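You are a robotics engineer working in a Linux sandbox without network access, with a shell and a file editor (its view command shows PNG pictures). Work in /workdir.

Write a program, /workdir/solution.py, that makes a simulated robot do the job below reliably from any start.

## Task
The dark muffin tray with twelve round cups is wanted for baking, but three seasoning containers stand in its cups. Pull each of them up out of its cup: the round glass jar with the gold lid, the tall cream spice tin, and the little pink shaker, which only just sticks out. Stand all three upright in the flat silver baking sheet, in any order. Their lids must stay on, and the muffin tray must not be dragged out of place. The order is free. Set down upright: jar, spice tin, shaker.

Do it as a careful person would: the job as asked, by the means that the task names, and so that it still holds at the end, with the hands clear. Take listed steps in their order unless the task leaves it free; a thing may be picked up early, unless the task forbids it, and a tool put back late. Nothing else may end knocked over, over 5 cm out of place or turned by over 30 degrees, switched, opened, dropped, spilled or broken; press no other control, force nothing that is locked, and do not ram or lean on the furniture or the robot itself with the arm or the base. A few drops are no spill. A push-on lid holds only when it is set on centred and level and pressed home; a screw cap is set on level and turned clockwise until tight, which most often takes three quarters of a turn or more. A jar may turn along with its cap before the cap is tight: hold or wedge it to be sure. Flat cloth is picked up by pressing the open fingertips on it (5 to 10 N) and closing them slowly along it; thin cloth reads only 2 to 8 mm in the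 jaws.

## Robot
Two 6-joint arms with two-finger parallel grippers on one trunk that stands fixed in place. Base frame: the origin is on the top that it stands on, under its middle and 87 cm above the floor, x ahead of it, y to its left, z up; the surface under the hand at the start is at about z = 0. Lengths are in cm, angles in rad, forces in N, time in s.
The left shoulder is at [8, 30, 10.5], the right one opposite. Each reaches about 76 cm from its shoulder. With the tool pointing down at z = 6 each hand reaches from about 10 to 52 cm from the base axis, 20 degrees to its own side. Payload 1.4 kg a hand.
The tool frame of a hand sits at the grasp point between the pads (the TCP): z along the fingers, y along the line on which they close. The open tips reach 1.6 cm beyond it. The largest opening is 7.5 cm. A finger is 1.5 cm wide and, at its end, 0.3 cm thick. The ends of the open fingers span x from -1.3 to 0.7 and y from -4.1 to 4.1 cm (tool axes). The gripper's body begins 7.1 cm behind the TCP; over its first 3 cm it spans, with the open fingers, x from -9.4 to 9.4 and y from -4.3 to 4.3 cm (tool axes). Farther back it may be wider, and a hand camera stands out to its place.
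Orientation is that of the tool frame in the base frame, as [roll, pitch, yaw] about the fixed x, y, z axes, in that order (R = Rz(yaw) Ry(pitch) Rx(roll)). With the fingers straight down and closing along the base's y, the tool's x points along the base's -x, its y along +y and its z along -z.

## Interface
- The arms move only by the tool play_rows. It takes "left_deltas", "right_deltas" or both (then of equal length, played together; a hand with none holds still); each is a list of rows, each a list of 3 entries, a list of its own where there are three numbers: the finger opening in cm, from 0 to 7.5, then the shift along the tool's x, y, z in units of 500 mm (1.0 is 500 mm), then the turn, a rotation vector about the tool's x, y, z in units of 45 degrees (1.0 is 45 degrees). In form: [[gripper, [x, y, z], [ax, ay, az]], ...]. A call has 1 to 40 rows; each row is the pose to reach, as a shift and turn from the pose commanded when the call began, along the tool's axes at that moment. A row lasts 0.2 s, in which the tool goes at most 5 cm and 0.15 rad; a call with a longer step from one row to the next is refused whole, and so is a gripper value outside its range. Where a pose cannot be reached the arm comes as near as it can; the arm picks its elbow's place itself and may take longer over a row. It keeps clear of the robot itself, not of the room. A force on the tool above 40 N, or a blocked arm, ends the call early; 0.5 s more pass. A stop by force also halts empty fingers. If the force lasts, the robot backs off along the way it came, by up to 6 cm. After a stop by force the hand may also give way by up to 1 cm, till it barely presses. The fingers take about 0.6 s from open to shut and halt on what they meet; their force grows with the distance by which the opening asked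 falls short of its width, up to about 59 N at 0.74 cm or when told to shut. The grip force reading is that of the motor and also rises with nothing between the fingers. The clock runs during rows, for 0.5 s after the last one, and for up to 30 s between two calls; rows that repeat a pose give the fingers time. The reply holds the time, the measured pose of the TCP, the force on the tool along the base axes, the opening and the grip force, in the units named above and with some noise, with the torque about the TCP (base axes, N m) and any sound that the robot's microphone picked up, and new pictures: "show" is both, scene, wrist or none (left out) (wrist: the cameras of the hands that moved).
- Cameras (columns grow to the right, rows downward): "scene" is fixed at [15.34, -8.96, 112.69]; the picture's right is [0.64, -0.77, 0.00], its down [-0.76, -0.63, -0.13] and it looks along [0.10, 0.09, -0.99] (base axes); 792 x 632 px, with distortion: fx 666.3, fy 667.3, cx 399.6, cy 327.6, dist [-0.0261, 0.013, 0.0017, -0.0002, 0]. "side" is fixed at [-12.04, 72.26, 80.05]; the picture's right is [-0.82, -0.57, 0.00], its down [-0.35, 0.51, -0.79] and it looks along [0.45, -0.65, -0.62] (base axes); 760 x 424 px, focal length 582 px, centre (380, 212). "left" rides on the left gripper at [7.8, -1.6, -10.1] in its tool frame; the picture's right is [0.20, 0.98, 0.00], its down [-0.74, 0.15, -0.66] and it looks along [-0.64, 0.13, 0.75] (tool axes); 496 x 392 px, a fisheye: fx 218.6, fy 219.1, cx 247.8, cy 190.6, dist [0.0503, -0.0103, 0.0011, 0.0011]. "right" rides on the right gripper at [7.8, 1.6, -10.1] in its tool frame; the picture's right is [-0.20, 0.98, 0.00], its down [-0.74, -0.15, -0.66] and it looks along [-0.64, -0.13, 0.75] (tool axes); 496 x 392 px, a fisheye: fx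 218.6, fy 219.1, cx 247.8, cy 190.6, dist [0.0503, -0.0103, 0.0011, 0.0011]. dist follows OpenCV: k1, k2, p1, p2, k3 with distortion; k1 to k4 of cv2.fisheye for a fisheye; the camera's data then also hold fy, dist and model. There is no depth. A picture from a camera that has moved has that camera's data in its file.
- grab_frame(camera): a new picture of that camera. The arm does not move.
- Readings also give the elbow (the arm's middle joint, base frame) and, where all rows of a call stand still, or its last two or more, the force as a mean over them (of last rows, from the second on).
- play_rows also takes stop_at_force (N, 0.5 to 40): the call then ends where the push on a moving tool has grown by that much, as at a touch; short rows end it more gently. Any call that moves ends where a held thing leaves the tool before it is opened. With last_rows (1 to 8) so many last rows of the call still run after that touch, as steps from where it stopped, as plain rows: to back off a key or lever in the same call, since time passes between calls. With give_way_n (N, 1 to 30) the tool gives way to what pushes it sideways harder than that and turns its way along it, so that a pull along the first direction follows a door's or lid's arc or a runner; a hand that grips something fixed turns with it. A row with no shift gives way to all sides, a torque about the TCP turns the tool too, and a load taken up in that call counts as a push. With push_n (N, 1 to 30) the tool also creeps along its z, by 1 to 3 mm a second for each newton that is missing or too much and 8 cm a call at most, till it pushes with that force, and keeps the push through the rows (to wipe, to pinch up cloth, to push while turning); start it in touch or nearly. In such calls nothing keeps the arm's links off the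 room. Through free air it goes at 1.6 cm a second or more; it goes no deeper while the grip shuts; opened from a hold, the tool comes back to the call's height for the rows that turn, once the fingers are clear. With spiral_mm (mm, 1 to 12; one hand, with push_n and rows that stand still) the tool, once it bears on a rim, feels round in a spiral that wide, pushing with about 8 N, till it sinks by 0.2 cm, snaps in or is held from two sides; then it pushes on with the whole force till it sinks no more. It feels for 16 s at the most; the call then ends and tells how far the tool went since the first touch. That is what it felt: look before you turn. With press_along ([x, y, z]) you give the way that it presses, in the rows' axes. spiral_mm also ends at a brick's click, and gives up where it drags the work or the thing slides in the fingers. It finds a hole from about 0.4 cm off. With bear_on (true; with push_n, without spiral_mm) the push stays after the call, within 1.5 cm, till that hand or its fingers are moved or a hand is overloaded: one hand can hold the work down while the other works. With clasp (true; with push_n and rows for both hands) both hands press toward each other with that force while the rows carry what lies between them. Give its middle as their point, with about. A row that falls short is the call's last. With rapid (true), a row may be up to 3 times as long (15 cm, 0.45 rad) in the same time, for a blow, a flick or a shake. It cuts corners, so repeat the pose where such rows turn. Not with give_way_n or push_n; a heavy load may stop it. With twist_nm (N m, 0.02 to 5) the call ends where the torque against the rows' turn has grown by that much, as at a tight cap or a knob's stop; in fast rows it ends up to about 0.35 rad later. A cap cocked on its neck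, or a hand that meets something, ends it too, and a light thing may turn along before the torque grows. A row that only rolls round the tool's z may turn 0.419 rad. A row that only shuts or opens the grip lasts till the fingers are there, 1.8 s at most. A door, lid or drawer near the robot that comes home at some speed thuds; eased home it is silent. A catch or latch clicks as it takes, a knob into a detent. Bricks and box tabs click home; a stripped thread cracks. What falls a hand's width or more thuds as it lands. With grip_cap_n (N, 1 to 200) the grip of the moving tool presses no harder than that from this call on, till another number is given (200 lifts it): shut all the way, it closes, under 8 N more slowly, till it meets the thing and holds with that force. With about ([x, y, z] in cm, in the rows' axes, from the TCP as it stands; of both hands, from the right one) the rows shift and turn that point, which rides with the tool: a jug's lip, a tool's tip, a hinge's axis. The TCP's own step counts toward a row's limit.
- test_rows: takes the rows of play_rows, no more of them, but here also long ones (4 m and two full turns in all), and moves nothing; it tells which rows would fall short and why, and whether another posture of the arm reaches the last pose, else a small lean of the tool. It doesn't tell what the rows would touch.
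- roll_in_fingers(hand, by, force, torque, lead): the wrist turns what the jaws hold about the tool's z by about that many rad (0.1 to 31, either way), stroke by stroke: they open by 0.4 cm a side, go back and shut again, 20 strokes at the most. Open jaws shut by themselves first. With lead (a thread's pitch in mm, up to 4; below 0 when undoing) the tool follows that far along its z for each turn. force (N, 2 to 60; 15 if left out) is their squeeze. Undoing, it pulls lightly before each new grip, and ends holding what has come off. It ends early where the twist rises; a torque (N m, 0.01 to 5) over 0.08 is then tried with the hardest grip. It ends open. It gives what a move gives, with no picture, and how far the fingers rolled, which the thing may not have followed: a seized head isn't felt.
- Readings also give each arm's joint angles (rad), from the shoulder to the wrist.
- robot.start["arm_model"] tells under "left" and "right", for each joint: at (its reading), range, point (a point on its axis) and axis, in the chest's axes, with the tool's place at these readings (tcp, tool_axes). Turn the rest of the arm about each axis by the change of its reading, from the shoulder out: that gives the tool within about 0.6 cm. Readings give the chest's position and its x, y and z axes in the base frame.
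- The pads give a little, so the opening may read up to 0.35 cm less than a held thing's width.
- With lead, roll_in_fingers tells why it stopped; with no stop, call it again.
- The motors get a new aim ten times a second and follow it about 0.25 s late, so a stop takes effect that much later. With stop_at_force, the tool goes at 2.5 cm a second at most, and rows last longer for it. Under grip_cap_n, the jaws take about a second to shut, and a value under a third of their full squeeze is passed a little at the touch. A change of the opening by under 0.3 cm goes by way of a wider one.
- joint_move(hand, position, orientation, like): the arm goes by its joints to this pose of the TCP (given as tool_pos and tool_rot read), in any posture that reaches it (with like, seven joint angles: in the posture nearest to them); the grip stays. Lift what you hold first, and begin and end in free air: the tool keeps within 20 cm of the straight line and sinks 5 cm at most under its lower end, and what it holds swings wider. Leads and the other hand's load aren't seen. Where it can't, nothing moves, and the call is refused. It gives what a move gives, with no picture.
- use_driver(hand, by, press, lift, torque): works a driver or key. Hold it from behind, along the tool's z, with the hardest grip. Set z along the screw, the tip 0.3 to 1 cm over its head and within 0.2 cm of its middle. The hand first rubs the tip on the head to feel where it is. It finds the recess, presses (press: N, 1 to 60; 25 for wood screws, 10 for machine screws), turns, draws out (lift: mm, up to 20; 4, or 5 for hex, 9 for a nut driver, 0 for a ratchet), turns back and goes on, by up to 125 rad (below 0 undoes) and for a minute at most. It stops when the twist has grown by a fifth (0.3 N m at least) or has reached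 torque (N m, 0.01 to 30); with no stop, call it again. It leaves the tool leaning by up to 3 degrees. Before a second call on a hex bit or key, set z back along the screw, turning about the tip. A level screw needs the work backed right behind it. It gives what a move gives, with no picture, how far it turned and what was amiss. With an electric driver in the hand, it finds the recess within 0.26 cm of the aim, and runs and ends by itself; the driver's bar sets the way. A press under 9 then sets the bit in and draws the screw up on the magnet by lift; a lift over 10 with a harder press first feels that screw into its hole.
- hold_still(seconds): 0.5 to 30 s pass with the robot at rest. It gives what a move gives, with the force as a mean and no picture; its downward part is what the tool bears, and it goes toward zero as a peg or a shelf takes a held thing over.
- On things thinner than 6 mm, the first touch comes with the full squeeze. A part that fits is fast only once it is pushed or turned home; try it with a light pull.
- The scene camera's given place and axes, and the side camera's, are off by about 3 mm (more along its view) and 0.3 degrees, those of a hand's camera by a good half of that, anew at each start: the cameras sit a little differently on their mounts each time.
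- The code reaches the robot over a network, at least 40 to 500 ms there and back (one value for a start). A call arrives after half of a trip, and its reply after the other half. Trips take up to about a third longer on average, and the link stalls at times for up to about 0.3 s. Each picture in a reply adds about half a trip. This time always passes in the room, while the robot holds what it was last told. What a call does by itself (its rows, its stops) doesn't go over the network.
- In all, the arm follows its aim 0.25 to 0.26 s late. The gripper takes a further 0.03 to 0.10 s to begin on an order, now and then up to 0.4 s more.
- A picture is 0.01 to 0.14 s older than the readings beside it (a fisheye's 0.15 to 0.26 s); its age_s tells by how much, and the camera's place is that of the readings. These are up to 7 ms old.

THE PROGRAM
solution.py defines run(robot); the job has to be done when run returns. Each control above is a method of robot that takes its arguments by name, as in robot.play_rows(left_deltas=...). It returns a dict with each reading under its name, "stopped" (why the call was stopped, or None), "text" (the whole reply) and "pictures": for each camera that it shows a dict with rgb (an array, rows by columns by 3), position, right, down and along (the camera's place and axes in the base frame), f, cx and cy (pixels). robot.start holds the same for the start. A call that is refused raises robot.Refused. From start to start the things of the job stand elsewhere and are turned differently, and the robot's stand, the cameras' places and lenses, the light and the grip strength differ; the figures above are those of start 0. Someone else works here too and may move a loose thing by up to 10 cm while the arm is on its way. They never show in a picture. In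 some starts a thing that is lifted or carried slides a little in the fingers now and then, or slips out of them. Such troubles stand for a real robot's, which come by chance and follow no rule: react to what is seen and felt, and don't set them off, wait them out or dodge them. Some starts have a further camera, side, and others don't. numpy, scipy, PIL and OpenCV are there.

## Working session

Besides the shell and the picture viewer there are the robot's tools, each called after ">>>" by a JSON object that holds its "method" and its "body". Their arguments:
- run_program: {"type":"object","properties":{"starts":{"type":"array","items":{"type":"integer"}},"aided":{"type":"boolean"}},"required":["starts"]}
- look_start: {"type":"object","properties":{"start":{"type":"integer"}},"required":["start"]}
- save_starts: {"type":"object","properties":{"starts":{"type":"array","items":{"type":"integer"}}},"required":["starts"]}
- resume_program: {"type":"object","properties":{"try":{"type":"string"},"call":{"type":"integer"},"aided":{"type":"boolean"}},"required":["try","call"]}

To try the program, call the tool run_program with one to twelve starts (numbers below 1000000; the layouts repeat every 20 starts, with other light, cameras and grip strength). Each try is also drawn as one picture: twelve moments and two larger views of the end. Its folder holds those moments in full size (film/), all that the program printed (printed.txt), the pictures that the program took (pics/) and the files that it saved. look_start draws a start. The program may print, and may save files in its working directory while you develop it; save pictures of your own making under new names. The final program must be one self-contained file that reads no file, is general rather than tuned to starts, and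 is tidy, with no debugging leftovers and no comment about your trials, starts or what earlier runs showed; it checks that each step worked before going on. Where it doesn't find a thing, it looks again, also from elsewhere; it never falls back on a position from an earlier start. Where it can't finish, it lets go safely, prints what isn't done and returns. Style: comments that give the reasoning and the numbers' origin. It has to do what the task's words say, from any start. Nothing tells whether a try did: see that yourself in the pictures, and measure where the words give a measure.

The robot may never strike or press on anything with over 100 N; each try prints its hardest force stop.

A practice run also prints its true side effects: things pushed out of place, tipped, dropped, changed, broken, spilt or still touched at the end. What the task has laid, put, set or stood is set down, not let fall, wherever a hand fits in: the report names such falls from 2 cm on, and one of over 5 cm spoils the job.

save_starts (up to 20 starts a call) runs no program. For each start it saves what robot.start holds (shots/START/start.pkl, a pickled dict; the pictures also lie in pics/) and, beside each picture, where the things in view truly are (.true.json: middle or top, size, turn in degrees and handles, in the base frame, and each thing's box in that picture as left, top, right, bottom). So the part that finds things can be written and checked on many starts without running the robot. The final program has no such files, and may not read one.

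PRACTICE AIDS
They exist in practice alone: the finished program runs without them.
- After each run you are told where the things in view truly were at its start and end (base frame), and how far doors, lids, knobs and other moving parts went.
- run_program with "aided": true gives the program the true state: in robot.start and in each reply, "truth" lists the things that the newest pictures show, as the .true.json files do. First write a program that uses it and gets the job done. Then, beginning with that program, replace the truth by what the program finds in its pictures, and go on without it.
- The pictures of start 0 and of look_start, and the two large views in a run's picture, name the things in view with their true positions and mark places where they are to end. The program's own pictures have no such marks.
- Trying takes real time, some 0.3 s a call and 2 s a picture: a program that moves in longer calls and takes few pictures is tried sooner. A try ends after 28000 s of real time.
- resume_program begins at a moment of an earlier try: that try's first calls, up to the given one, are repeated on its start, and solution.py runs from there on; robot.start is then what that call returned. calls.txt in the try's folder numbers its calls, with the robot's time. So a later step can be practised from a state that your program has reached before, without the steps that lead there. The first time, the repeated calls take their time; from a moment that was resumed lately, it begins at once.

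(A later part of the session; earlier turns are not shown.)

```bash
cd /workdir && cat src/p2_vision.py
```

```text
# ------------------------------------------------------------------ pictures and outlines

def sample(image, pixels):
    """The image's values at these pixels, interpolated; zero outside it."""
    flat = np.float32(np.clip(pixels, -10, 5000)).reshape(-1, 2)
    padded = np.concatenate([flat, np.zeros((-len(flat) % 1024, 2), np.float32)]).reshape(-1, 1024, 2)
    values = cv2.remap(image, padded, None, cv2.INTER_LINEAR).reshape((-1,) + image.shape[2:])
    return values[:len(flat)].reshape(pixels.shape[:-1] + image.shape[2:])


def edge_field(rgb):
    """Each pixel's edge as contrast times (cos, sin) of twice its direction, in units of the picture's grain.

    The doubled angle makes light-to-dark and dark-to-light the same, and lets clutter average to zero.
    """
    smooth = cv2.GaussianBlur(np.float32(rgb), (0, 0), 0.9)
    level = cv2.GaussianBlur(smooth.mean(2), (0, 0), 6)[..., None] + 25
    gx, gy = cv2.Scharr(smooth, -1, 1, 0) / level, cv2.Scharr(smooth, -1, 0, 1) / level
    tensor = np.dstack([(gx * gx - gy * gy).sum(2), 2 * (gx * gy).sum(2)])
    contrast = np.sqrt(np.linalg.norm(tensor, axis=2))
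    grain = max(np.median(contrast[rgb.max(2) > 12]), 0.15)
    return tensor / (contrast[..., None] + 1e-6) / np.float32(grain)


def saturated(edges):
    """So that a faint edge counts nearly as much as a glaring one, and grain hardly at all."""
    contrast = np.linalg.norm(edges, axis=-1, keepdims=True)
    return edges * contrast / (contrast ** 2 + 9)


class Picture:
    """One camera's picture with its lens and place. `covered` marks the pixels that show the robot."""

    def __init__(self, data):
        self.rgb = np.asarray(data["rgb"])
        axes = np.stack([data["right"], data["down"], data["along"]], -1)
        self.pose = Pose(np.array(data["position"], float), Rotation.from_matrix(axes).as_matrix())
        self.focal = np.array([data["f"], data.get("fy", data["f"])])
        self.centre = np.array([data["cx"], data["cy"]])
        self.dist, self.fisheye = data.get("dist"), data.get("model") == "fisheye"
        self.edges = edge_field(self.rgb)
        self.covered = np.ones(self.rgb.shape[:2], np.uint8)
        self.covered[4:-4, 4:-4] = 0
        if self.fisheye:
            # The picture ends in a black circle, which is no edge of anything.
            rows, columns = np.indices(self.covered.shape)
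            self.covered[np.hypot(columns - self.centre[0], rows - self.centre[1]) > 1.12 * self.focal[0]] = 1
        self.blurred = {}
        self.earlier = None       # a picture from the same place, if there is one

    @cached_property
    def tint(self):
        """Lightness, warmth and greenness, as log ratios to the white counter, which undoes a colour cast.

        The lamps are warmer than the daylight, so white, grey and silver vary in warmth, but not in greenness.
        """
        logs = np.log(cv2.GaussianBlur(np.float32(self.rgb), (0, 0), 1.2) + 4)
        light = logs.mean(2)
        low, high = np.percentile(light, (80, 93))       # the counter is the largest bright thing in view
        red, green, blue = np.moveaxis(logs - np.median(logs[(light >= low) & (light <= high)], 0), -1, 0)
        return np.dstack([(red + green + blue) / 3, red - blue, 2.2 * green - 1.2 * red - blue])

    @cached_property
    def changed(self):
        """From 0 to 1, how surely a pixel differs from the earlier picture. Shadows count for little."""
        if not self.earlier:
            return np.ones(self.covered.shape, np.float32)
        difference = np.linalg.norm((self.tint - self.earlier.tint) * np.float32((0.5, 0.5, 2)), axis=2)
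        return np.maximum(np.clip((difference - 2 * np.median(difference)) / 0.08, 0, 1), self.earlier.covered)

    def project(self, points):
        x, y, z = np.moveaxis(self.pose.local(points), -1, 0)
        if self.fisheye:
            off_axis = np.hypot(x, y) + 1e-9
            angle = np.arctan2(off_axis, z)
            scale = angle * np.polyval([*self.dist[::-1], 1], np.minimum(angle, 1.3) ** 2) / off_axis
            u, v = x * scale, y * scale
        else:
            u, v = x / np.maximum(z, 1), y / np.maximum(z, 1)
            if self.dist is not None:
                k1, k2, p1, p2, k3 = self.dist
                r2 = np.minimum(u * u + v * v, 1.5)
                radial = 1 + r2 * (k1 + r2 * (k2 + r2 * k3))
                u, v = (u * radial + 2 * p1 * u * v + p2 * (r2 + 2 * u * u),
                        v * radial + 2 * p2 * u * v + p1 * (r2 + 2 * v * v))
        return np.stack([u, v], -1) * self.focal + self.centre

    def cover(self, corners, margin):
        """Mark the convex body with these corners as robot, with a margin in pixels."""
        hull = cv2.convexHull(np.int32(np.clip(self.project(corners), -3000, 3000)))
        cv2.fillConvexPoly(self.covered, hull, 1)
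        cv2.polylines(self.covered, [np.concatenate([hull, hull[:1]])], True, 1, 2 * margin)
        self.blurred = {}

    def shows(self, points):
        return sample(1 - self.covered, self.project(points)) > 0

    def evidence(self, blur):
        """The saturated edges, smeared so that an outline that is a few pixels off still feels them."""
        if blur not in self.blurred:
            field_ = saturated(self.edges) * (1 - self.covered)[..., None]
            self.blurred[blur] = cv2.GaussianBlur(field_, (0, 0), blur) * np.float32(np.hypot(1, blur / 1.5))
        return self.blurred[blur]


PIECE = 0.02         # a piece of edge is two points this close: a place and a direction
EDGE_STEP = 0.3      # from piece to piece, on a container


def edges_along(corners, step, closed=False):
    """Short pieces (pairs of points) spaced along a polyline."""
    corners = np.array(corners, float)
    if closed:
        corners = np.concatenate([corners, corners[:1]])
    run = np.concatenate([[0], np.cumsum(np.linalg.norm(np.diff(corners, axis=0), axis=1))])
    count = max(int(run[-1] / step), 2)
    at = (np.arange(count)[:, None] + 0.5) * run[-1] / count + (0, PIECE)
    return np.stack([np.interp(at, run, corners[:, k]) for k in range(3)], -1)


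def rounded(half, corner, z, step, middle=(0, 0)):
    """Pieces along a level rectangle with round corners; a circle where the corners meet."""
    angle = (np.arange(48) + 0.5) * np.pi / 24
    ring = np.stack([np.cos(angle), np.sin(angle)], -1)
    ring = ring * corner + np.sign(ring) * (np.array(half) - corner) + middle
    return edges_along(np.column_stack([ring, np.full(48, z)]), step, closed=True)


TRAY_OUTLINE = np.concatenate([rounded(TRAY_HALF, TRAY_CORNER, TRAY_TOP, 0.8)]
                              + [rounded((CUP_RIM, CUP_RIM), CUP_RIM, TRAY_TOP, 0.8, cup) for cup in CUPS])
# The sheet shows three lines: the two sides of its rolled rim, and the sheen where its wall meets its floor.
SHEET_OUTLINE = np.concatenate([rounded(np.subtract(SHEET_HALF, inset), SHEET_CORNER - inset, z, 0.8)
                                for inset, z in ((0.1, 1.7), (0.55, 1.8), (1.4, 0.7))])


@dataclass
class Shape:
    """How a container looks: pieces of edge, and dabs of colour."""
    pieces: np.ndarray
    normals: np.ndarray      # of the two faces that end in a piece, as long as these are wide; zero where it always shows
    dabs: np.ndarray
    dab_normals: np.ndarray
    on_lid: np.ndarray


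def box_edges(half, height, step):
    low, high = np.array([-half[0], -half[1], 0]), np.array([half[0], half[1], height])
    for i, j in itertools.combinations(range(3), 2):
        for side_i, side_j in itertools.product((-1, 1), repeat=2):
            ends = np.array([low, high])
            ends[:, i], ends[:, j] = (high if side_i > 0 else low)[i], (high if side_j > 0 else low)[j]
            pieces = edges_along(ends, step)
            normals = side_i * (high - low)[j] * np.eye(3)[i], side_j * (high - low)[i] * np.eye(3)[j]
            yield pieces, np.broadcast_to(normals, pieces.shape)


def can_edges(kind, step):
    """The edges of the tin or the shaker: the body's, those of the lid's top, and the seam between."""
    for pieces, normals in box_edges(np.subtract(kind.half, kind.rounding), kind.height, step):
        if normals[0, 1, 2] <= 0:
            yield pieces, normals
    for pieces, normals in box_edges(kind.half, kind.height, step):
        if normals[0, 1, 2] > 0:
            yield pieces, normals
            yield pieces - UP * kind.lid, normals[:, [0, 0]] * kind.lid / kind.height


def jar_edges(kind, step):
    """The jar's edges for a camera that lies along its x."""
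    outer, lid, seam = kind.half[0], kind.half[0] - kind.rounding, kind.height - kind.lid
    inner = outer - 0.2           # the glass is this thick, and its foot is rounded by as much
    for r, z, facing in ((lid, kind.height - 0.05, 1), (lid, seam, 0), (inner, 0.15, -1)):
        pieces = rounded((r, r), r, z, step)
        side = pieces[:, 0] * (1, 1, 0) / r * (kind.height if facing else kind.lid)
        yield pieces, np.stack([side, side * (not facing) + UP * facing * 2 * r], 1)
    # A line of sight grazes it 75 degrees round from a hand's camera and 90 from afar.
    for r, bottom, top in ((outer, 0.6, seam - 1.1), (inner, 0.6, seam - 1.1), (lid, seam, kind.height)):
        for angle in (-80 * DEG, 80 * DEG):
            pieces = edges_along([(r * np.cos(angle), r * np.sin(angle), z) for z in (bottom, top)],
                                 2 * step if r == inner else step)
            yield pieces, np.zeros(pieces.shape)


def shape_of(kind, step=EDGE_STEP):
    seam = kind.height - kind.lid
    parts = jar_edges(kind, step) if kind.is_round else can_edges(kind, step)
    grid = [np.array((u, v)) for u in (-0.55, 0, 0.55) for v in (-0.55, 0, 0.55)]
    dabs = [((*(g * kind.half), kind.height), UP, True) for g in grid]
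    for normal in ((1, 0, 0), (-1, 0, 0), (0, 1, 0), (0, -1, 0)):
        for u, v in grid:
            across = np.add(normal[:2], np.array(normal[1::-1]) * u) / (np.hypot(1, u) if kind.is_round else 1) * kind.half
            dabs.append(((*across, seam * (0.55 + v / 2)), normal, False))
            if kind.is_round and v == 0:       # only the jar's lid is high enough to show its colour from the side
                dabs.append(((*across, seam + kind.lid / 2), normal, True))
    return Shape(*(np.concatenate(column) for column in zip(*parts)), *(np.array(column) for column in zip(*dabs)))


SHAPES = {kind: shape_of(kind) for kind in KINDS}


def facing(kind, pose, eye):
    """The pose itself, but the round jar turned about its axis toward the camera."""
    if not kind.is_round:
        return pose
    sight = ((eye - pose.at)[..., None, :] @ pose.axes)[..., 0, :]
    return Pose(pose.at, pose.axes @ about_z(np.arctan2(sight[..., 1], sight[..., 0])))


def sight_lines(points, pose, picture):
    """The ways from a shape's points to the camera, in the shape's axes, for one or many poses."""
    return (picture.pose.at - pose.at)[..., None, :] @ pose.axes - points


def edges_shown(pieces, normals, pose, picture):
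    """An edge shows where a face that ends in it looks toward the camera. A face that shows only
    a pixel or two wide counts as turned away, or its two edges would both claim one line in the picture."""
    sight = sight_lines(pieces[:, 0], pose, picture)
    widths = picture.focal[0] * np.maximum(*((sight * normals[:, k]).sum(-1) for k in (0, 1))) / (sight ** 2).sum(-1)
    return (widths > WIDTH) | ~normals.any((1, 2))


WIDTH = float(os.environ.get('W', 2.5))


def thing_outline(kind, pose, picture):
    """The edges that a thing turns to a camera, in the base frame."""
    shape, pose = SHAPES[kind], facing(kind, pose, picture.pose.at)
    return placed(pose, shape.pieces[edges_shown(shape.pieces, shape.normals, pose, picture)])


def placed(pose, pieces):
    return pieces @ pose.axes.T + pose.at


def unhidden(picture, points, world):
    """Which of these points neither a container nor the tray hides from the camera."""
    sight = picture.pose.at - points
    reach = np.linalg.norm(sight, axis=-1, keepdims=True)
    steps = np.minimum(np.arange(0.5, 30, 0.7)[:, None, None], reach)
    free = from_things(world, points + steps * sight / reach).min(0) > 0.15
    # A line of sight that begins under the tray's top has to leave by a cup's mouth, or beside the tray.
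    sunk = points[:, 2] < TRAY_TOP - 0.05
    exit_ = world.tray.local(points + sight * ((TRAY_TOP - points[:, 2]) / np.maximum(sight[:, 2], 1e-3))[:, None])
    start = world.tray.local(points)
    cup = CUPS[np.linalg.norm(start[:, None, :2] - CUPS, axis=2).argmin(1)]
    by_mouth = np.linalg.norm(exit_[:, :2] - cup, axis=1) < CUP_RIM - 0.1
    beside = (outside(start, TRAY_HALF) > 0) & (outside(exit_, TRAY_HALF) > 0)
    return free & (~sunk | by_mouth | beside)


def in_view(picture, pieces, world):
    return pieces[picture.shows(pieces[:, 0]) & unhidden(picture, pieces[:, 0], world)]


# ------------------------------------------------------------------ fitting outlines

def nudge(change, frame):
    """The rigid motions that shift by change[:3] and turn by change[3:], in a frame's axes and about its place."""
    return frame @ Pose(change[..., :3], turned(change[..., 3:])) @ frame.inverse()


def normals_of(pixels):
    """For pieces in a picture: the unit normal, and the cosine and sine of twice its angle."""
    along = pixels[..., 1, :] - pixels[..., 0, :]
    along = along / (np.linalg.norm(along, axis=-1, keepdims=True) + 1e-9)
    normal = np.stack([along[..., 1], -along[..., 0]], -1)
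    return normal, np.stack([normal[..., 0] ** 2 - normal[..., 1] ** 2, 2 * normal[..., 0] * normal[..., 1]], -1)


def pixels_of(picture, pieces, poses):
    return picture.project(poses.place(pieces.reshape(-1, 3))).reshape(len(poses.at), -1, 2, 2)


def agreement(picture, pieces, poses, blur):
    """How well each piece of an outline lies on an edge, in each of many poses."""
    pixels = pixels_of(picture, pieces, poses)
    return (sample(picture.evidence(blur), pixels[:, :, 0]) * normals_of(pixels)[1]).sum(-1)


def nearest_edges(picture, pieces, motions, window):
    """For each piece: the offset along its normal to the best edge within the window, that edge's
    contrast, and how far along the normal the further motions take the piece, compared with the first."""
    pixels = pixels_of(picture, pieces, motions)
    here, (normal, doubled) = pixels[0, :, 0], normals_of(pixels[0])
    offsets = np.arange(-window - 0.5, window + 0.6, 0.25)
    profile = (sample(picture.edges, here[:, None] + offsets[:, None] * normal[:, None]) * doubled[:, None]).sum(-1)
    profile = gaussian_filter1d(profile, 1.5, axis=1, mode="nearest")
    offset = offsets[profile.argmax(1)]
    usable = (np.abs(offset) <= window) & (sample(1 - picture.covered, here) > 0)
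    return offset, profile.max(1) * usable, ((pixels[1:, :, 0] - here) * normal).sum(-1).T


@dataclass
class Match:
    motion: Pose              # takes the outline to where the pictures show it
< truncated lines 296-318 >
...ll = best[0], 1e-3
    for window in (3.0, 3.0, 2.0, 2.0, 1.5, 1.5):
        motions = nudge(change * spread + small * np.eye(7, 6, -1), frame)
        offset, contrast, moved = (np.concatenate(column) for column in
                                   zip(*(nearest_edges(picture, pieces, motions, window) for picture, pieces in views)))
        found = contrast > 2
        # Neighbouring pieces err alike, so each counts as a measurement good to 2 pixels only.
        weight = found * contrast ** 2 / (contrast ** 2 + 16) / (1 + (2.5 * offset / window) ** 2) / 2 ** 2
        information = (moved.T * weight) @ moved / small ** 2
        change = change + np.linalg.solve(information * np.outer(spread, spread) + np.eye(6),
                                          spread * (moved.T @ (weight * offset)) / small - change)
    return Match(nudge(change * spread, frame), np.mean(found & (np.abs(offset) <= 1.25)), information)


def cover_own_hand(picture, tool, opening=None):
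    """Mark the gripper's body in a hand camera's picture and, given their opening, the fingers."""
    picture.cover(tool.place(np.array(list(itertools.product((1.2, -9.4), (-5, 0, 5), (-7.1, -11, -25))))), 4)
    for finger in finger_corners(opening) if opening is not None else ():
        picture.cover(tool.place(finger), 5)


def cover_arm(picture, arm, tool):
    """Mark an arm and its hand in a fixed camera's picture."""
    links, radii = arm.arm_balls(arm.solve(tool)[2])
    balls = np.concatenate([arm.hand_balls(), arm.finger_balls(FULL_OPENING)])
    for centre, radius in zip(np.concatenate([links, tool.place(balls[:, :3])]), np.concatenate([radii, balls[:, 3] + 1])):
        depth = picture.pose.local(centre)[2]
        if depth > 20:
            picture.cover(centre[None], int(picture.focal[0] * radius / depth))


# ------------------------------------------------------------------ finding the tray and the sheet

def flat_candidates(picture, outline, count=4):
    """The likeliest poses of a flat outline anywhere on the counter, by correlation in a view from above."""
    cell, corner = 0.5, np.array([-10.0, -90.0])
    x, y = np.meshgrid(np.arange(0, 100, cell / 2), np.arange(0, 180, cell / 2))
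    plane = np.stack([x + corner[0], y + corner[1], np.full(x.shape, outline[:, 0, 2].mean())], -1)
    shown = cv2.erode(np.uint8(picture.shows(plane)), np.ones((5, 5), np.uint8))
    if not shown.any():
        return []
    edges = saturated(edge_field(sample(picture.rgb, picture.project(plane)))) * shown[..., None]
    # Each piece in view also costs a little, or a half-hidden match would lose against clutter in full view.
    layers = cv2.GaussianBlur(np.dstack([edges, np.float32(-0.15) * shown]), (0, 0), 1.8)[::2, ::2]
    yaws, reach, scores = np.arange(0, 180, 2.5) * DEG, 50, []
    for yaw in yaws:
        pieces = (outline @ about_z(yaw).T)[..., :2] / cell
        column, row = np.int32(np.round(pieces[:, 0]).T) + reach
        kernel = np.zeros((2 * reach + 1, 2 * reach + 1, 3), np.float32)
        np.add.at(kernel, (row, column), np.column_stack([normals_of(pieces)[1], np.ones(len(pieces))]))
        scores.append(sum(cv2.filter2D(layers[..., k], -1, kernel[..., k], borderType=cv2.BORDER_CONSTANT) for k in range(3)))
    scores, found = np.array(scores), []
    for _ in range(count):
        turn, row, column = np.unravel_index(scores.argmax(), scores.shape)
        found.append(standing(corner[0] + column * cell, corner[1] + row * cell, 0, yaws[turn]))
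        scores[:, max(row - 5, 0):row + 6, max(column - 5, 0):column + 7] = -np.inf
    return found


def find_flat(pictures, outline, expected, apart_from=NOWHERE):
    """The pose of the tray or the sheet, or None, from the first of these pictures that shows it well."""
    def fitted(picture, guess):
        pieces = placed(guess, outline)
        pieces = pieces[picture.shows(pieces[:, 0])]
        share = len(pieces) / len(outline)
        # A straight edge or two would fit in many places; and the two can't lie within each other.
        if share < 0.3 or np.linalg.norm(guess.at - apart_from.at) < 1.6 * TRAY_HALF[1]:
            return 0, None
        motion = align([(picture, pieces)], guess, (0.4, 0.4, 0, 0, 0, 0.015), 300).motion
        fit = agreement(picture, pieces, motion[None], 0.6).mean()
        # A true match reaches 0.75 to 0.95; the tray against itself, one row of cups out, up to 0.65.
        return ((fit - 0.5) * share if fit > 0.68 else 0), motion @ guess

    for picture in pictures:
        guesses = [expected] + flat_candidates(picture, outline)
        score, pose = max((fitted(picture, guess) for guess in guesses), key=lambda fit: fit[0])
        if score > 0:
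            # Both look the same when turned half round.
            return pose @ standing(0, 0, 0, np.pi) if pose.axes[:, 0] @ expected.axes[:, 0] < 0 else pose
    return None


def match_flats(picture, world, pivot, spread):
    """How the tray, or else the sheet, would have to move about a pivot to lie as a picture shows it; or None."""
    # The tray's sharp cups tell far more than the sheet's rolled rim.
    for pose, outline, trust in ((world.tray, TRAY_OUTLINE, 1.0), (world.sheet, SHEET_OUTLINE, 0.02)):
        pieces = in_view(picture, placed(pose, outline), world)
        match = align([(picture, pieces)], Pose(pivot, np.eye(3)), spread)
        if len(pieces) > 80 and match.support > 0.58:
            return replace(match, information=trust * match.information)
    return None


# ------------------------------------------------------------------ finding the containers

# Of a fit's quality. The thing itself gives 0.2 to 0.7; an empty cup or a rim that is taken for it, under 0.1.
SURE, LIKELY = 0.22, 0.08


@dataclass
class Fit:
    pose: Pose
    score: float       # pixels of outline that lie on edges round the right colours, less a share of all
    quality: float     # the same for each pixel of outline


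def looks_like(kind, tint, on_lid):
    """Whether tints could be this container's; loose, for shade and sheen."""
    light, _, green = np.moveaxis(tint, -1, 0)
    if kind is JAR:        # gold over greenish glass
        return np.where(on_lid, green > 0.14, (green > 0.04) & (green < 0.3))
    if kind is TIN:        # cream all over
        return (green > 0.08) & (light + green > -1.2)
    return np.where(on_lid, (light > -0.6) & (np.abs(green) < 0.14), green < -0.2)       # white over pink


def outline_fit(picture, kind, poses, blur, stride=1):
    """For many poses of a thing and each piece of its outline: the length in pixels
    that it shows with, and how well it lies on an edge, up to 1."""
    shape = SHAPES[kind]
    poses, pieces = facing(kind, poses, picture.pose.at), shape.pieces[::stride]
    pixels = pixels_of(picture, pieces, poses)
    length = np.linalg.norm(pixels[:, :, 1] - pixels[:, :, 0], axis=-1) * stride * EDGE_STEP / PIECE
    length *= edges_shown(pieces, shape.normals[::stride], poses, picture) * (sample(1 - picture.covered, pixels[:, :, 0]) > 0)
    return length, (sample(picture.evidence(blur), pixels[:, :, 0]) * normals_of(pixels)[1]).sum(-1)


def explained(picture, kind, poses, blur, stride=1):
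    """For many poses of a thing: the pixels of edge that its outline finds, less a share of its length."""
    length, fit = outline_fit(picture, kind, poses, blur, stride)
    return (length * (fit - 0.35)).sum(1)


def colour_fit(picture, kind, poses, world=None):
    """For many poses of a thing: the share of it that has its colours. With a world, what that hides is left out."""
    shape, poses = SHAPES[kind], facing(kind, poses, picture.pose.at)
    dabs, sight = poses.place(shape.dabs), sight_lines(shape.dabs, poses, picture)
    weight = np.maximum((sight * shape.dab_normals).sum(-1) / np.linalg.norm(sight, axis=-1) - 0.25, 0) * picture.shows(dabs)
    if world:
        weight *= unhidden(picture, dabs.reshape(-1, 3), world).reshape(weight.shape)
    right = looks_like(kind, sample(picture.tint, picture.project(dabs)), shape.on_lid)
    return (right * weight).sum(1) / (weight.sum(1) + 1e-6)


def likeness(picture, kind, poses, blur, stride=1, world=None):
    """For many poses of a thing: the score by its edges and its colours, and the length of outline that it is for."""
    length, fit = outline_fit(picture, kind, poses, blur, stride)
    if world:
        points = facing(kind, poses, picture.pose.at).place(SHAPES[kind].pieces[::stride, 0])
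        length *= unhidden(picture, points.reshape(-1, 3), world).reshape(length.shape)
    return (length * (fit * (0.3 + 0.7 * colour_fit(picture, kind, poses, world)[:, None]) - 0.3)).sum(1), length.sum(1)


def refine(pictures, kind, guess, world, spread, axes=np.eye(3), tries=400):
    """Fit a thing near a guess, from which it is likely to be off by `spread` along and about these axes."""
    others = world.without(kind)
    for share in (1.0, 0.6):        # twice, as other edges may have come into view
        views = [(p, in_view(p, thing_outline(kind, guess, p), others)) for p in pictures]
        guess = align(views, Pose(middle_of(kind, guess).at, axes), np.multiply(spread, share), tries).motion @ guess
        tries //= 4
    score, length = np.sum([likeness(p, kind, guess[None], 0.6, world=others) for p in pictures], 0)[:, 0]
    return Fit(guess, score, score / max(length, 80))       # a scrap of outline proves little


def attitudes(kind, tilts):
    """Axes of a thing that leans by these angles, in every direction and on either of its sides."""
    axes = []
    for tilt in tilts:
        whole_turn = 360 if tilt else 1 if kind.is_round else 180
        for side in (0, 90) if tilt and not kind.is_round else (0,):
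            axes += list(about_z(np.arange(0, whole_turn, 15) * DEG) @ turned((0, tilt * DEG, 0)) @ about_z(side * DEG))
    return np.array(axes)


def guesses_at(kind, places, tilts, world):
    axes = attitudes(kind, tilts)
    return let_down(kind, Pose(np.repeat(places, len(axes), 0), np.tile(axes, (len(places), 1, 1))), world)


def rough_scores(pictures, kind, guesses):
    return np.concatenate([sum(likeness(picture, kind, guesses[first:first + 2000], 3, 3)[0] for picture in pictures)
                           for first in range(0, len(guesses.at), 2000)])


def best_of(kind, guesses, score, count):
    """The few best of many poses, leaving out near twins."""
    ends, best = np.concatenate([guesses.at, guesses.at + guesses.axes[..., 2] * kind.height], 1), []
    for _ in range(count):
        pick = score.argmax()
        if np.isfinite(score[pick]):
            best.append(guesses[pick])
        alike = kind.is_round | (np.abs(guesses.axes[..., 0] @ guesses.axes[pick][:, 0]) > 0.9)
        score[alike & (np.linalg.norm(ends - ends[pick], axis=1) < 1.2)] = -np.inf
    return best


def odd_places(picture, kind, world, count=120):
    """Places where a picture shows a new patch that stands out from its surroundings in this thing's colours."""
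    cell = 0.8
    x, y = np.meshgrid(np.arange(0, 75, cell), np.arange(-80, 80, cell))
    places = np.stack([x, y, 0 * x], -1)
    surround = np.dstack([cv2.resize(median_filter(channel[::4, ::4], 25), channel.shape[::-1])
                          for channel in np.moveaxis(picture.tint, -1, 0)])
    odd = np.minimum(np.linalg.norm((picture.tint - surround) * np.float32((0.3, 0.3, 3)), axis=2), 0.3)
    odd *= (looks_like(kind, picture.tint, True) | looks_like(kind, picture.tint, False)) * picture.changed * (1 - picture.covered)
    points = places + UP * (ground_height(world, places) + kind.half[0] * 1.5)[..., None]
    score = sample(cv2.GaussianBlur(odd, (0, 0), 1.5), picture.project(points))
    score *= unhidden(picture, points.reshape(-1, 3) + UP, world.without(kind)).reshape(score.shape)
    score = cv2.GaussianBlur(score, (0, 0), kind.height / 4 / cell)
    if kind in world.things:       # what falls stays near
        score = score / (1 + (np.linalg.norm(places - world.things[kind].at * (1, 1, 0), axis=-1) / 30) ** 2)
    return places.reshape(-1, 3)[np.argsort(-score, axis=None)[:count]]


def find_thing(pictures, kind, world):
    """The best fit for a container. It is sought where it was, then in the cups, then anywhere and anyhow."""
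    upright, any_way = (0.3, 0.3, 0.05, 0.02, 0.02, 0.12), (0.5, 0.5, 0.3, 0.08, 0.08, 0.12)

    def at_rest(guess):
        """One picture says little about height and lean, so these are taken from how the thing would come to rest."""
        if tilt_of(guess) > 5 * DEG:
            guess = refine(pictures, kind, guess, world, any_way).pose
        return refine(pictures, kind, settled(kind, guess[None], world)[0], world, upright)

    def in_cups():
        guesses = guesses_at(kind, world.tray.place(np.column_stack([CUPS, np.zeros(len(CUPS))])), (0,), world)
        return best_of(kind, guesses, rough_scores(pictures, kind, guesses), 4)

    def anywhere():
        places = np.concatenate([odd_places(picture, kind, world) for picture in pictures])
        for tilts, count in (((0,), 3), ((90, 70, 45, 20), 8)):
            guesses = guesses_at(kind, places, tilts, world)
            guesses = settled(kind, guesses[np.argsort(-rough_scores(pictures, kind, guesses))[:300]], world)
            yield from best_of(kind, guesses, rough_scores(pictures, kind, guesses), count)

    # A fit that is less to be expected has to be clearly better.
    known = [world.things[kind]] if kind in world.things else []
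    fits = [replace(fit, score=trust * fit.score) for guesses, trust in ((known, 1.0), (in_cups(), 0.9), (anywhere(), 0.8))
            for fit in map(at_rest, guesses) if from_things(world.without(kind), middle_of(kind, fit.pose).at) > 0]
    return max(fits, key=lambda fit: fit.score, default=Fit(NOWHERE, 0, 0))


def pose_in_hand(picture, kind, tool, expected, world):
    """Where a held thing is now. Flat jaws let it only slide along them and swing about their closing line."""
    down, ahead, swing = (grid.ravel() for grid in np.meshgrid(
        np.arange(-0.6, 4.6, 0.3), np.arange(-1.5, 1.6, 0.5), np.arange(-56, 57, 7) * DEG))
    closing = tool.axes[:, 1]
    forward = np.cross(closing, UP) / np.linalg.norm(np.cross(closing, UP))
    frame = Pose(tool.backed(-PINCH).at, np.stack([forward, closing, np.cross(forward, closing)], -1))
    guesses = nudge(np.column_stack([ahead, 0 * down, -down, 0 * down, swing, 0 * down]), frame) @ expected
    guesses = best_of(kind, guesses, explained(picture, kind, guesses, 3, 2), 6)
    spread = (0.25, 0.08, 0.2, 0.015, 0.05, 0.015)
    fits = [refine([picture], kind, guess, world, spread, frame.axes).pose for guess in [expected] + guesses]
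    scores = np.array([explained(picture, kind, pose[None], 0.8)[0] - 40 * np.linalg.norm(turn_between(expected.axes, pose.axes))
                       for pose in fits])
    # An outline explains some 200 pixels of edge where it fits, and next to none after a slide.
    scores[0] += 70
    return fits[scores.argmax()]
```

```bash
cd /workdir && sed -n 290,322p src/p2_vision.py; cat src/p3_plan.py
```

```text
    return offset, profile.max(1) * usable, ((pixels[1:, :, 0] - here) * normal).sum(-1).T


@dataclass
class Match:
    motion: Pose              # takes the outline to where the pictures show it
    support: float            # share of the outline that then lies on an edge
    information: np.ndarray   # inverse covariance of the motion, from the pictures alone


def align(views, frame, spread, tries=1200):
    """Move outlines, given as (picture, pieces), rigidly onto the pictures' edges.

    `spread` is how far they are likely to be off: three shifts and three turns, in `frame`.
    A random search that narrows down finds the right edges, and least squares settles on them.
    """
    spread, random = np.array(spread, float), np.random.default_rng(0)
    total = sum(len(pieces) for _, pieces in views)
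    views = [(picture, pieces) for picture, pieces in views if len(pieces)]
    if total < 15:
        return Match(nudge(np.zeros(6), frame), 0.0, np.zeros((6, 6)))
    best = np.zeros((1, 6))
    for blur, width, count in ((4, 1.0, tries), (3, 0.35, tries // 2), (2, 0.16, tries // 3), (1.2, 0.08, tries // 3)):
        trial = np.concatenate([best, best[random.integers(len(best), size=count)] + width * random.normal(size=(count, 6))])
        motions = nudge(trial * spread, frame)
        score = np.concatenate([agreement(picture, pieces[::total // 200 + 1], motions, blur)
                                for picture, pieces in views], 1).mean(1)
        best = trial[np.argsort(0.004 * (trial ** 2).sum(1) - score)[:int(4 * blur)]]
    change, small = best[0], 1e-3
    for window in (3.0, 3.0, 2.0, 2.0, 1.5, 1.5):
        motions = nudge(change * spread + small * np.eye(7, 6, -1), frame)
        offset, contrast, moved = (np.concatenate(column) for column in
                                   zip(*(nearest_edges(picture, pieces, motions, window) for picture, pieces in views)))
# ------------------------------------------------------------------ planning

RESERVE = 0.7        # of reach, kept for the corrections that the hand's camera will ask for
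TIGHT = 0.8          # least gap to anything that is not to be touched
ROOMY = 4.0          # gaps under this count against a plan
LOOK_BACK = 10.0     # the hand looks at a thing from this far back, with its tips still clear of it
CLEARANCE = 2.3      # under a carried thing: room to slide a little, but no height to fall from
STANDS = 20 * DEG    # a thing that leans more than this has toppled


def gaps(arm, tool, opening, world, fingers_low=False):
    """For tool poses: the reserve of reach, the wrist's yaw, and the least gap round arm and hand.

    With fingers_low the fingers may come close to the ground, and into a cup as they do round the shaker.
    """
    reserve, yaw, joints = arm.solve(arm.as_read(tool))
    links, link_radii = arm.arm_balls(joints)
    hand, fingers = arm.hand_balls(), arm.finger_balls(opening)
    centres = np.concatenate([links, tool.place(np.concatenate([hand, fingers])[:, :3])], -2)
    radii = np.concatenate([link_radii, hand[:, 3], fingers[:, 3]])
    ground = from_ground(world, centres) + 0.5       # heights are better known than places
    if fingers_low:
        corners = tool.place(finger_corners(opening).reshape(-1, 3))
        clear = (corners[..., 2] - ground_height(world, corners)).min(-1) > 0.35
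        ground[..., -len(fingers):] = np.where(clear, np.inf, 0)[..., None]
    gap = np.minimum(from_things(world, centres), ground)
    gap[..., len(link_radii):] = np.minimum(gap[..., len(link_radii):], from_robot(arm, centres[..., len(link_radii):, :]))
    return reserve, yaw, (gap - radii).min(-1)


def from_robot(arm, points):
    mast = np.hypot(points[..., 0], points[..., 1]) - MAST_RADIUS
    mount = np.hypot(points[..., 0] - arm.base[0], np.abs(points[..., 1]) - abs(arm.base[1])) - SHOULDER_RADIUS
    return np.minimum(mast, mount)


def strain(reserve, yaw, gap=ROOMY):
    """Cost of a pose: infinite where it won't do, and growing as reach or room run out."""
    cost = 0.4 * np.maximum(ROOMY - gap, 0) ** 2 + 0.5 * np.maximum(3 - reserve, 0) ** 2 + 3 * yaw ** 2
    return np.where((reserve > RESERVE) & (gap > TIGHT), cost, np.inf)


def lift_needed(world, points):
    """How far a load with these points has to rise to be carried clear of the tray and the sheet's rim."""
    top = np.where(outside(world.tray.local(points), TRAY_HALF) < 2, TRAY_TOP, SHEET_TOP)
    return np.maximum(top + CLEARANCE - points[..., 2], 0).max(-1)


def lifted(kind, pose, world):
    return pose.shifted(UP * lift_needed(world, pose.place(skin(kind)))[..., None])


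def station_cost(arm, kind, poses, grips, opening, world):
    """Cost of holding a thing in these poses, of coming or leaving along the fingers, and of lifting it."""
    tool = poses @ grips
    stations = [tool, tool.backed(LOOK_BACK / 2), tool.backed(LOOK_BACK), lifted(kind, poses, world) @ grips]
    return np.max([strain(*gaps(arm, station, opening, world, fingers_low=True)) for station in stations], 0)


def arc(arm, start, goal, share, bulges):
    """Tool poses at shares of the way round the arm's base; a row for each outward bulge in the middle."""
    swing = share * wrap(arm.bearing(goal.at) - arm.bearing(start.at))
    bearing = arm.bearing(start.at) + swing
    distance = (arm.distance(start.at) * (1 - share) + arm.distance(goal.at) * share
                + np.outer(bulges, np.sin(np.pi * share)))
    at = np.stack([arm.base[0] + distance * np.cos(bearing), arm.base[1] + distance * np.sin(bearing),
                   0 * distance + start.at[2] * (1 - share) + goal.at[2] * share], -1)
    # The hand swings round with the arm; only what is left of its turn is spread over the way.
    rest = turn_between(start.axes, about_z(-swing[-1]) @ goal.axes)
    return Pose(at, np.broadcast_to(about_z(swing) @ turned(share[:, None] * rest) @ start.axes, at.shape + (3,)))


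def route(arm, start, goal, opening, world, load=None):
    """The cost of the lowest and shortest roomy way between two tool poses, and that way or None.

    `load` is the points of a held thing, in tool axes.
    """
    share = np.linspace(0, 1, 41)
    ways = arc(arm, start, goal, np.clip((share - 0.06) / 0.88, 0, 1), (0, -5, 5, -10, 10, -16, -24))
    if load is not None:
        needed = ways.at[..., 2] + lift_needed(world, ways.place(load))
        needed = np.where(needed > ways.at[..., 2], needed, 0)
        smooth = uniform_filter1d(maximum_filter1d(np.maximum(needed, ways.at[..., 2].min()), 5), 5, mode="nearest")
        ways.at[:, 1:-1, 2] = np.maximum(ways.at[..., 2], smooth)[:, 1:-1]
    best_cost, best = np.inf, None
    for rise, ramp in [(0, 1), *itertools.product((2, 4, 7, 10, 14), (0.06, 0.3))]:
        rise_cost = rise * (0.3 if load is None else 1.0)
        if rise_cost + 0.1 * np.linalg.norm(goal.at - start.at) >= best_cost:
            break
        raised = np.clip(np.minimum(share, 1 - share) / ramp, 0, 1)
        way = ways.shifted(UP * (raised * np.maximum(min(start.at[2], goal.at[2]) + rise - ways.at[..., 2], 0))[..., None])
        reserve, _, gap = gaps(arm, way, opening, world)
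        if load is not None:
            points = way.place(load)
            gap = np.minimum(gap, np.minimum(from_things(world, points), from_robot(arm, points)).min(-1))
        cost = (0.1 * np.linalg.norm(np.diff(way.at, axis=1), axis=2).sum(1) + rise_cost
                + 1.5 * np.maximum(ROOMY - gap.min(1), 0) ** 2 + 2 * np.mean(np.maximum(ROOMY - gap, 0) ** 2, 1))
        # A way may begin in a tight place, as long as it gets no tighter.
        cost[(reserve.min(1) < min(RESERVE / 2, reserve[0, 0] - 0.1)) | (gap.min(1) < min(TIGHT, gap[0, 0] - 0.1))] = np.inf
        if cost.min() < best_cost:
            best_cost, best = cost.min(), way[cost.argmin()]
    return best_cost, best


@dataclass
class Move:
    """How one thing gets from where it is to its spot."""
    cost: float
    kind: Kind
    arm: Linkage
    width: float       # of the thing between the jaws
    grip: Pose         # the tool, in the thing's frame
    spot: Pose = None  # the thing, set down
    interim: bool = False      # whether the spot may be off the sheet

    @property
    def opening(self):
        return min(self.width + self.kind.play, FULL_OPENING)

    @property
    def parting(self):
        """The jaws open wider to let go, as the relieved arm springs aside by up to half a centimetre."""
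        return min(self.opening + 1, FULL_OPENING)

    @property
    def safe_lean(self):
        """It would topple once its middle passes over its foot's edge; two thirds of that lean are safe."""
        return 2 / 3 * np.arctan2(sum(self.kind.half) - self.width / 2, self.kind.height / 2)

    @property
    def load(self):
        return self.grip.inverse().place(skin(self.kind))


def grasps(arm, kind, world):
    """Ways for this arm to take hold of a thing, the easiest first, as moves that have no spot yet.

    The jaws close across the thing's axis. On a standing thing the fingers lean outward: pointing
    straight down, a hand reaches neither far nor high enough. A toppled thing is taken aslant from its
    lid's end, so that the hand comes from above both while it lies and once it stands.
    """
    pose = world.things[kind]
    depth = 0.0 if kind.is_round else PINCH       # the round jar needs the middle of the pads
    holds = kind.hold + np.array([0, 0.6, 1.2])
    if tilt_of(pose) < STANDS:
        rows = itertools.product(np.arange(10, 61, 5) * DEG, holds, (depth,))
    else:
        rows = itertools.product(np.r_[-70:-19:10, 20:71:10] * DEG, holds, (depth, depth + 0.7))
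    lean, hold, back = np.array(list(rows)).T
    heading = np.arange(0, 360, 15 if kind.is_round else 90) * DEG
    widths = 2 * np.where(np.abs(np.cos(heading)) > 0.5, kind.half[1], kind.half[0])
    pinches = UP * hold[:, None, None] - kind.short * np.sign(lean)[:, None, None] * about_z(heading)[..., 0]
    grips = leaning(pinches, heading, lean[:, None]).backed(back[:, None, None])
    cost = 25 * (np.abs(lean) - kind.lean) ** 2 + 12 * (hold - kind.hold) + 3 * (back - depth)
    # The narrow way round leaves the jaws more play and gives the pads the broad faces.
    cost = cost[:, None] + 8 * (widths - widths.min())
    for width in set(widths):
        opening = min(width + kind.play, FULL_OPENING)
        cost[:, widths == width] += station_cost(arm, kind, pose, grips[:, widths == width], opening, world.without(kind))
    moves = [Move(cost[row, column], kind, arm, widths[column], grips[row, column])
             for row, column in enumerate(cost.argmin(1)) if np.isfinite(cost[row, column])]
    return sorted(moves, key=lambda move: move.cost)


def beyond_counter(world, places):
    """How far places lie outside the ground that is sure to be counter: under the robot, under the
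    middles of the sheet and the tray, and so also between them."""
    sure = cv2.convexHull(np.float32([world.sheet.at[:2], world.tray.at[:2], (0, 40), (0, -40)]))
    return np.array([max(-cv2.pointPolygonTest(sure, (float(x), float(y)), True), 0) for x, y, _ in places])


def sheet_spots(kind, world):
    """Places for a thing's foot on the sheet, at least 2 cm from its wall, and what speaks against each."""
    room = np.array(SHEET_FLOOR_HALF) - np.hypot(*kind.half) / (np.sqrt(2) if kind.is_round else 1) - 2.0
    grid = np.array([(u, v, SHEET_FLOOR) for u in np.linspace(-room[0], room[0], 13)
                     for v in np.linspace(-room[1], room[1], 7)])
    spots = world.sheet.place(grid)
    # The sheet may jut over the counter's edge, and weight out there would tip it.
    return spots, 0.5 * np.maximum(2.5 + outside(grid, room), 0) ** 2 + 0.1 * beyond_counter(world, spots) ** 2


def interim_spots(kind, world):
    """Places to leave a thing for a new grip: on the tray between four cups, and on the counter.

    A cup centres the round jar too; the tin would come down on a narrow ledge there and tip.
    """
    on_tray = [(u, v, TRAY_TOP) for u in (-8, 0, 8) for v in (-8.25 / 2, 8.25 / 2)]
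    on_tray += [(u, v, CUP_SEAT) for u, v in CUPS if kind.is_round]
    counter = np.array(list(itertools.product(range(12, 61, 4), range(-48, 49, 4), [0.0])))
    margin = np.minimum(outside(world.tray.local(counter), TRAY_HALF), outside(world.sheet.local(counter), SHEET_HALF))
    free = (margin > max(kind.half) + 2) & (beyond_counter(world, counter) == 0)
    return np.concatenate([world.tray.place(np.array(on_tray)), counter[free]])


def spots_for(kind, world, near, interim):
    """Free places to stand a thing on, and their costs. With `interim` being near counts most, on the sheet or not."""
    spots, cost = sheet_spots(kind, world)
    if interim:
        more = interim_spots(kind, world)
        spots, cost = np.concatenate([spots, more]), np.append(cost, np.full(len(more), 6.0))
    apart = from_things(world, spots + UP * 2) - max(kind.half)
    cost += 0.3 * np.maximum(7 - apart, 0) ** 2 + (0.6 if interim else 0.1) * np.linalg.norm(spots - near, axis=1)
    return spots[apart > 2.5], cost[apart > 2.5]


def releases(move, spots, spot_cost, world, askew=0.0, count=4):
    """The move with each of the few best of these spots. The thing may lean by `askew` along the jaws."""
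    pointing = np.arctan2(move.grip.axes[1, 2], move.grip.axes[0, 2])
    yaws = move.arm.bearing(spots)[:, None] - pointing + np.arange(0, 360, 15) * DEG
    poses = standing(*spots.T[..., None], yaws) @ Pose(np.zeros(3), turned(move.grip.axes[:, 1] * askew))
    cost = spot_cost[:, None] + 0 * yaws
    # Reach alone is quick to tell, so only the best by that get the full check.
    quick = cost + strain(*move.arm.solve(poses @ move.grip)[:2])
    picks = np.unravel_index(np.argsort(quick, axis=None)[:250], quick.shape)
    poses = poses[picks]
    cost = cost[picks] + station_cost(move.arm, move.kind, poses, move.grip, move.parting, world)
    found = []
    while len(found) < count and np.isfinite(cost).any():
        found.append(replace(move, cost=move.cost + cost.min(), spot=poses[cost.argmin()]))
        cost[np.linalg.norm(poses.at - found[-1].spot.at, axis=1) < 5] = np.inf
    return found


def carry_route(move, start, world):
    """The cost of carrying the thing from the tool pose `start` to over its spot, and the way."""
    return route(move.arm, start, lifted(move.kind, move.spot, world) @ move.grip, move.width, world, move.load)


def with_routes(moves, pose, world, tries=6):
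    """The first few of these moves, for a thing at `pose`, that have a way between; the easiest first."""
    found = []
    for move in sorted(moves, key=lambda move: move.cost):
        cost = carry_route(move, lifted(move.kind, pose, world) @ move.grip, world)[0]
        cost += move.cost - 0.1 * np.linalg.norm(move.spot.at - pose.at)      # the distance was in it already
        if np.isfinite(cost):
            found.append(replace(move, cost=cost))
        if len(found) == tries:
            break
    return sorted(found, key=lambda move: move.cost)


def moves_for(arms, kind, world, interim=False):
    """Ways for one arm to stand a thing on the sheet, or with `interim` near it, each on another spot."""
    pose, others, moves, distinct = world.things[kind], world.without(kind), [], []
    spots = spots_for(kind, others, world.sheet.at if interim else pose.at, interim)
    for grasp in sorted((grasp for arm in arms for grasp in grasps(arm, kind, world)), key=lambda move: move.cost):
        if len(moves) < 16:
            moves += releases(replace(grasp, interim=interim), *spots, others)
    for move in with_routes(moves, pose, others):
        if all(np.linalg.norm(move.spot.at - better.spot.at) > 5 for better in distinct):
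            distinct.append(move)
    return distinct


def plan(arms, kinds, world, choices=3):
    """Moves for these things, in the order that gets most of them done, and that most easily.

    A few spots are weighed for the first, as the one that is easiest for it may be in the way of the rest.
    """
    options = [[]]
    for kind in kinds:
        rest = [k for k in kinds if k is not kind]
        for move in moves_for(arms, kind, world)[:choices]:
            # Fingers in the shaker's cup may nudge the tray, on which the tin stands none too firmly.
            move.cost += 4 * (kind is SHAKER and TIN in rest)
            options.append([move] + plan(arms, rest, world.with_thing(kind, move.spot), 1))
    return min(options, key=lambda moves: (-len(moves), sum(m.cost for m in moves)))
```

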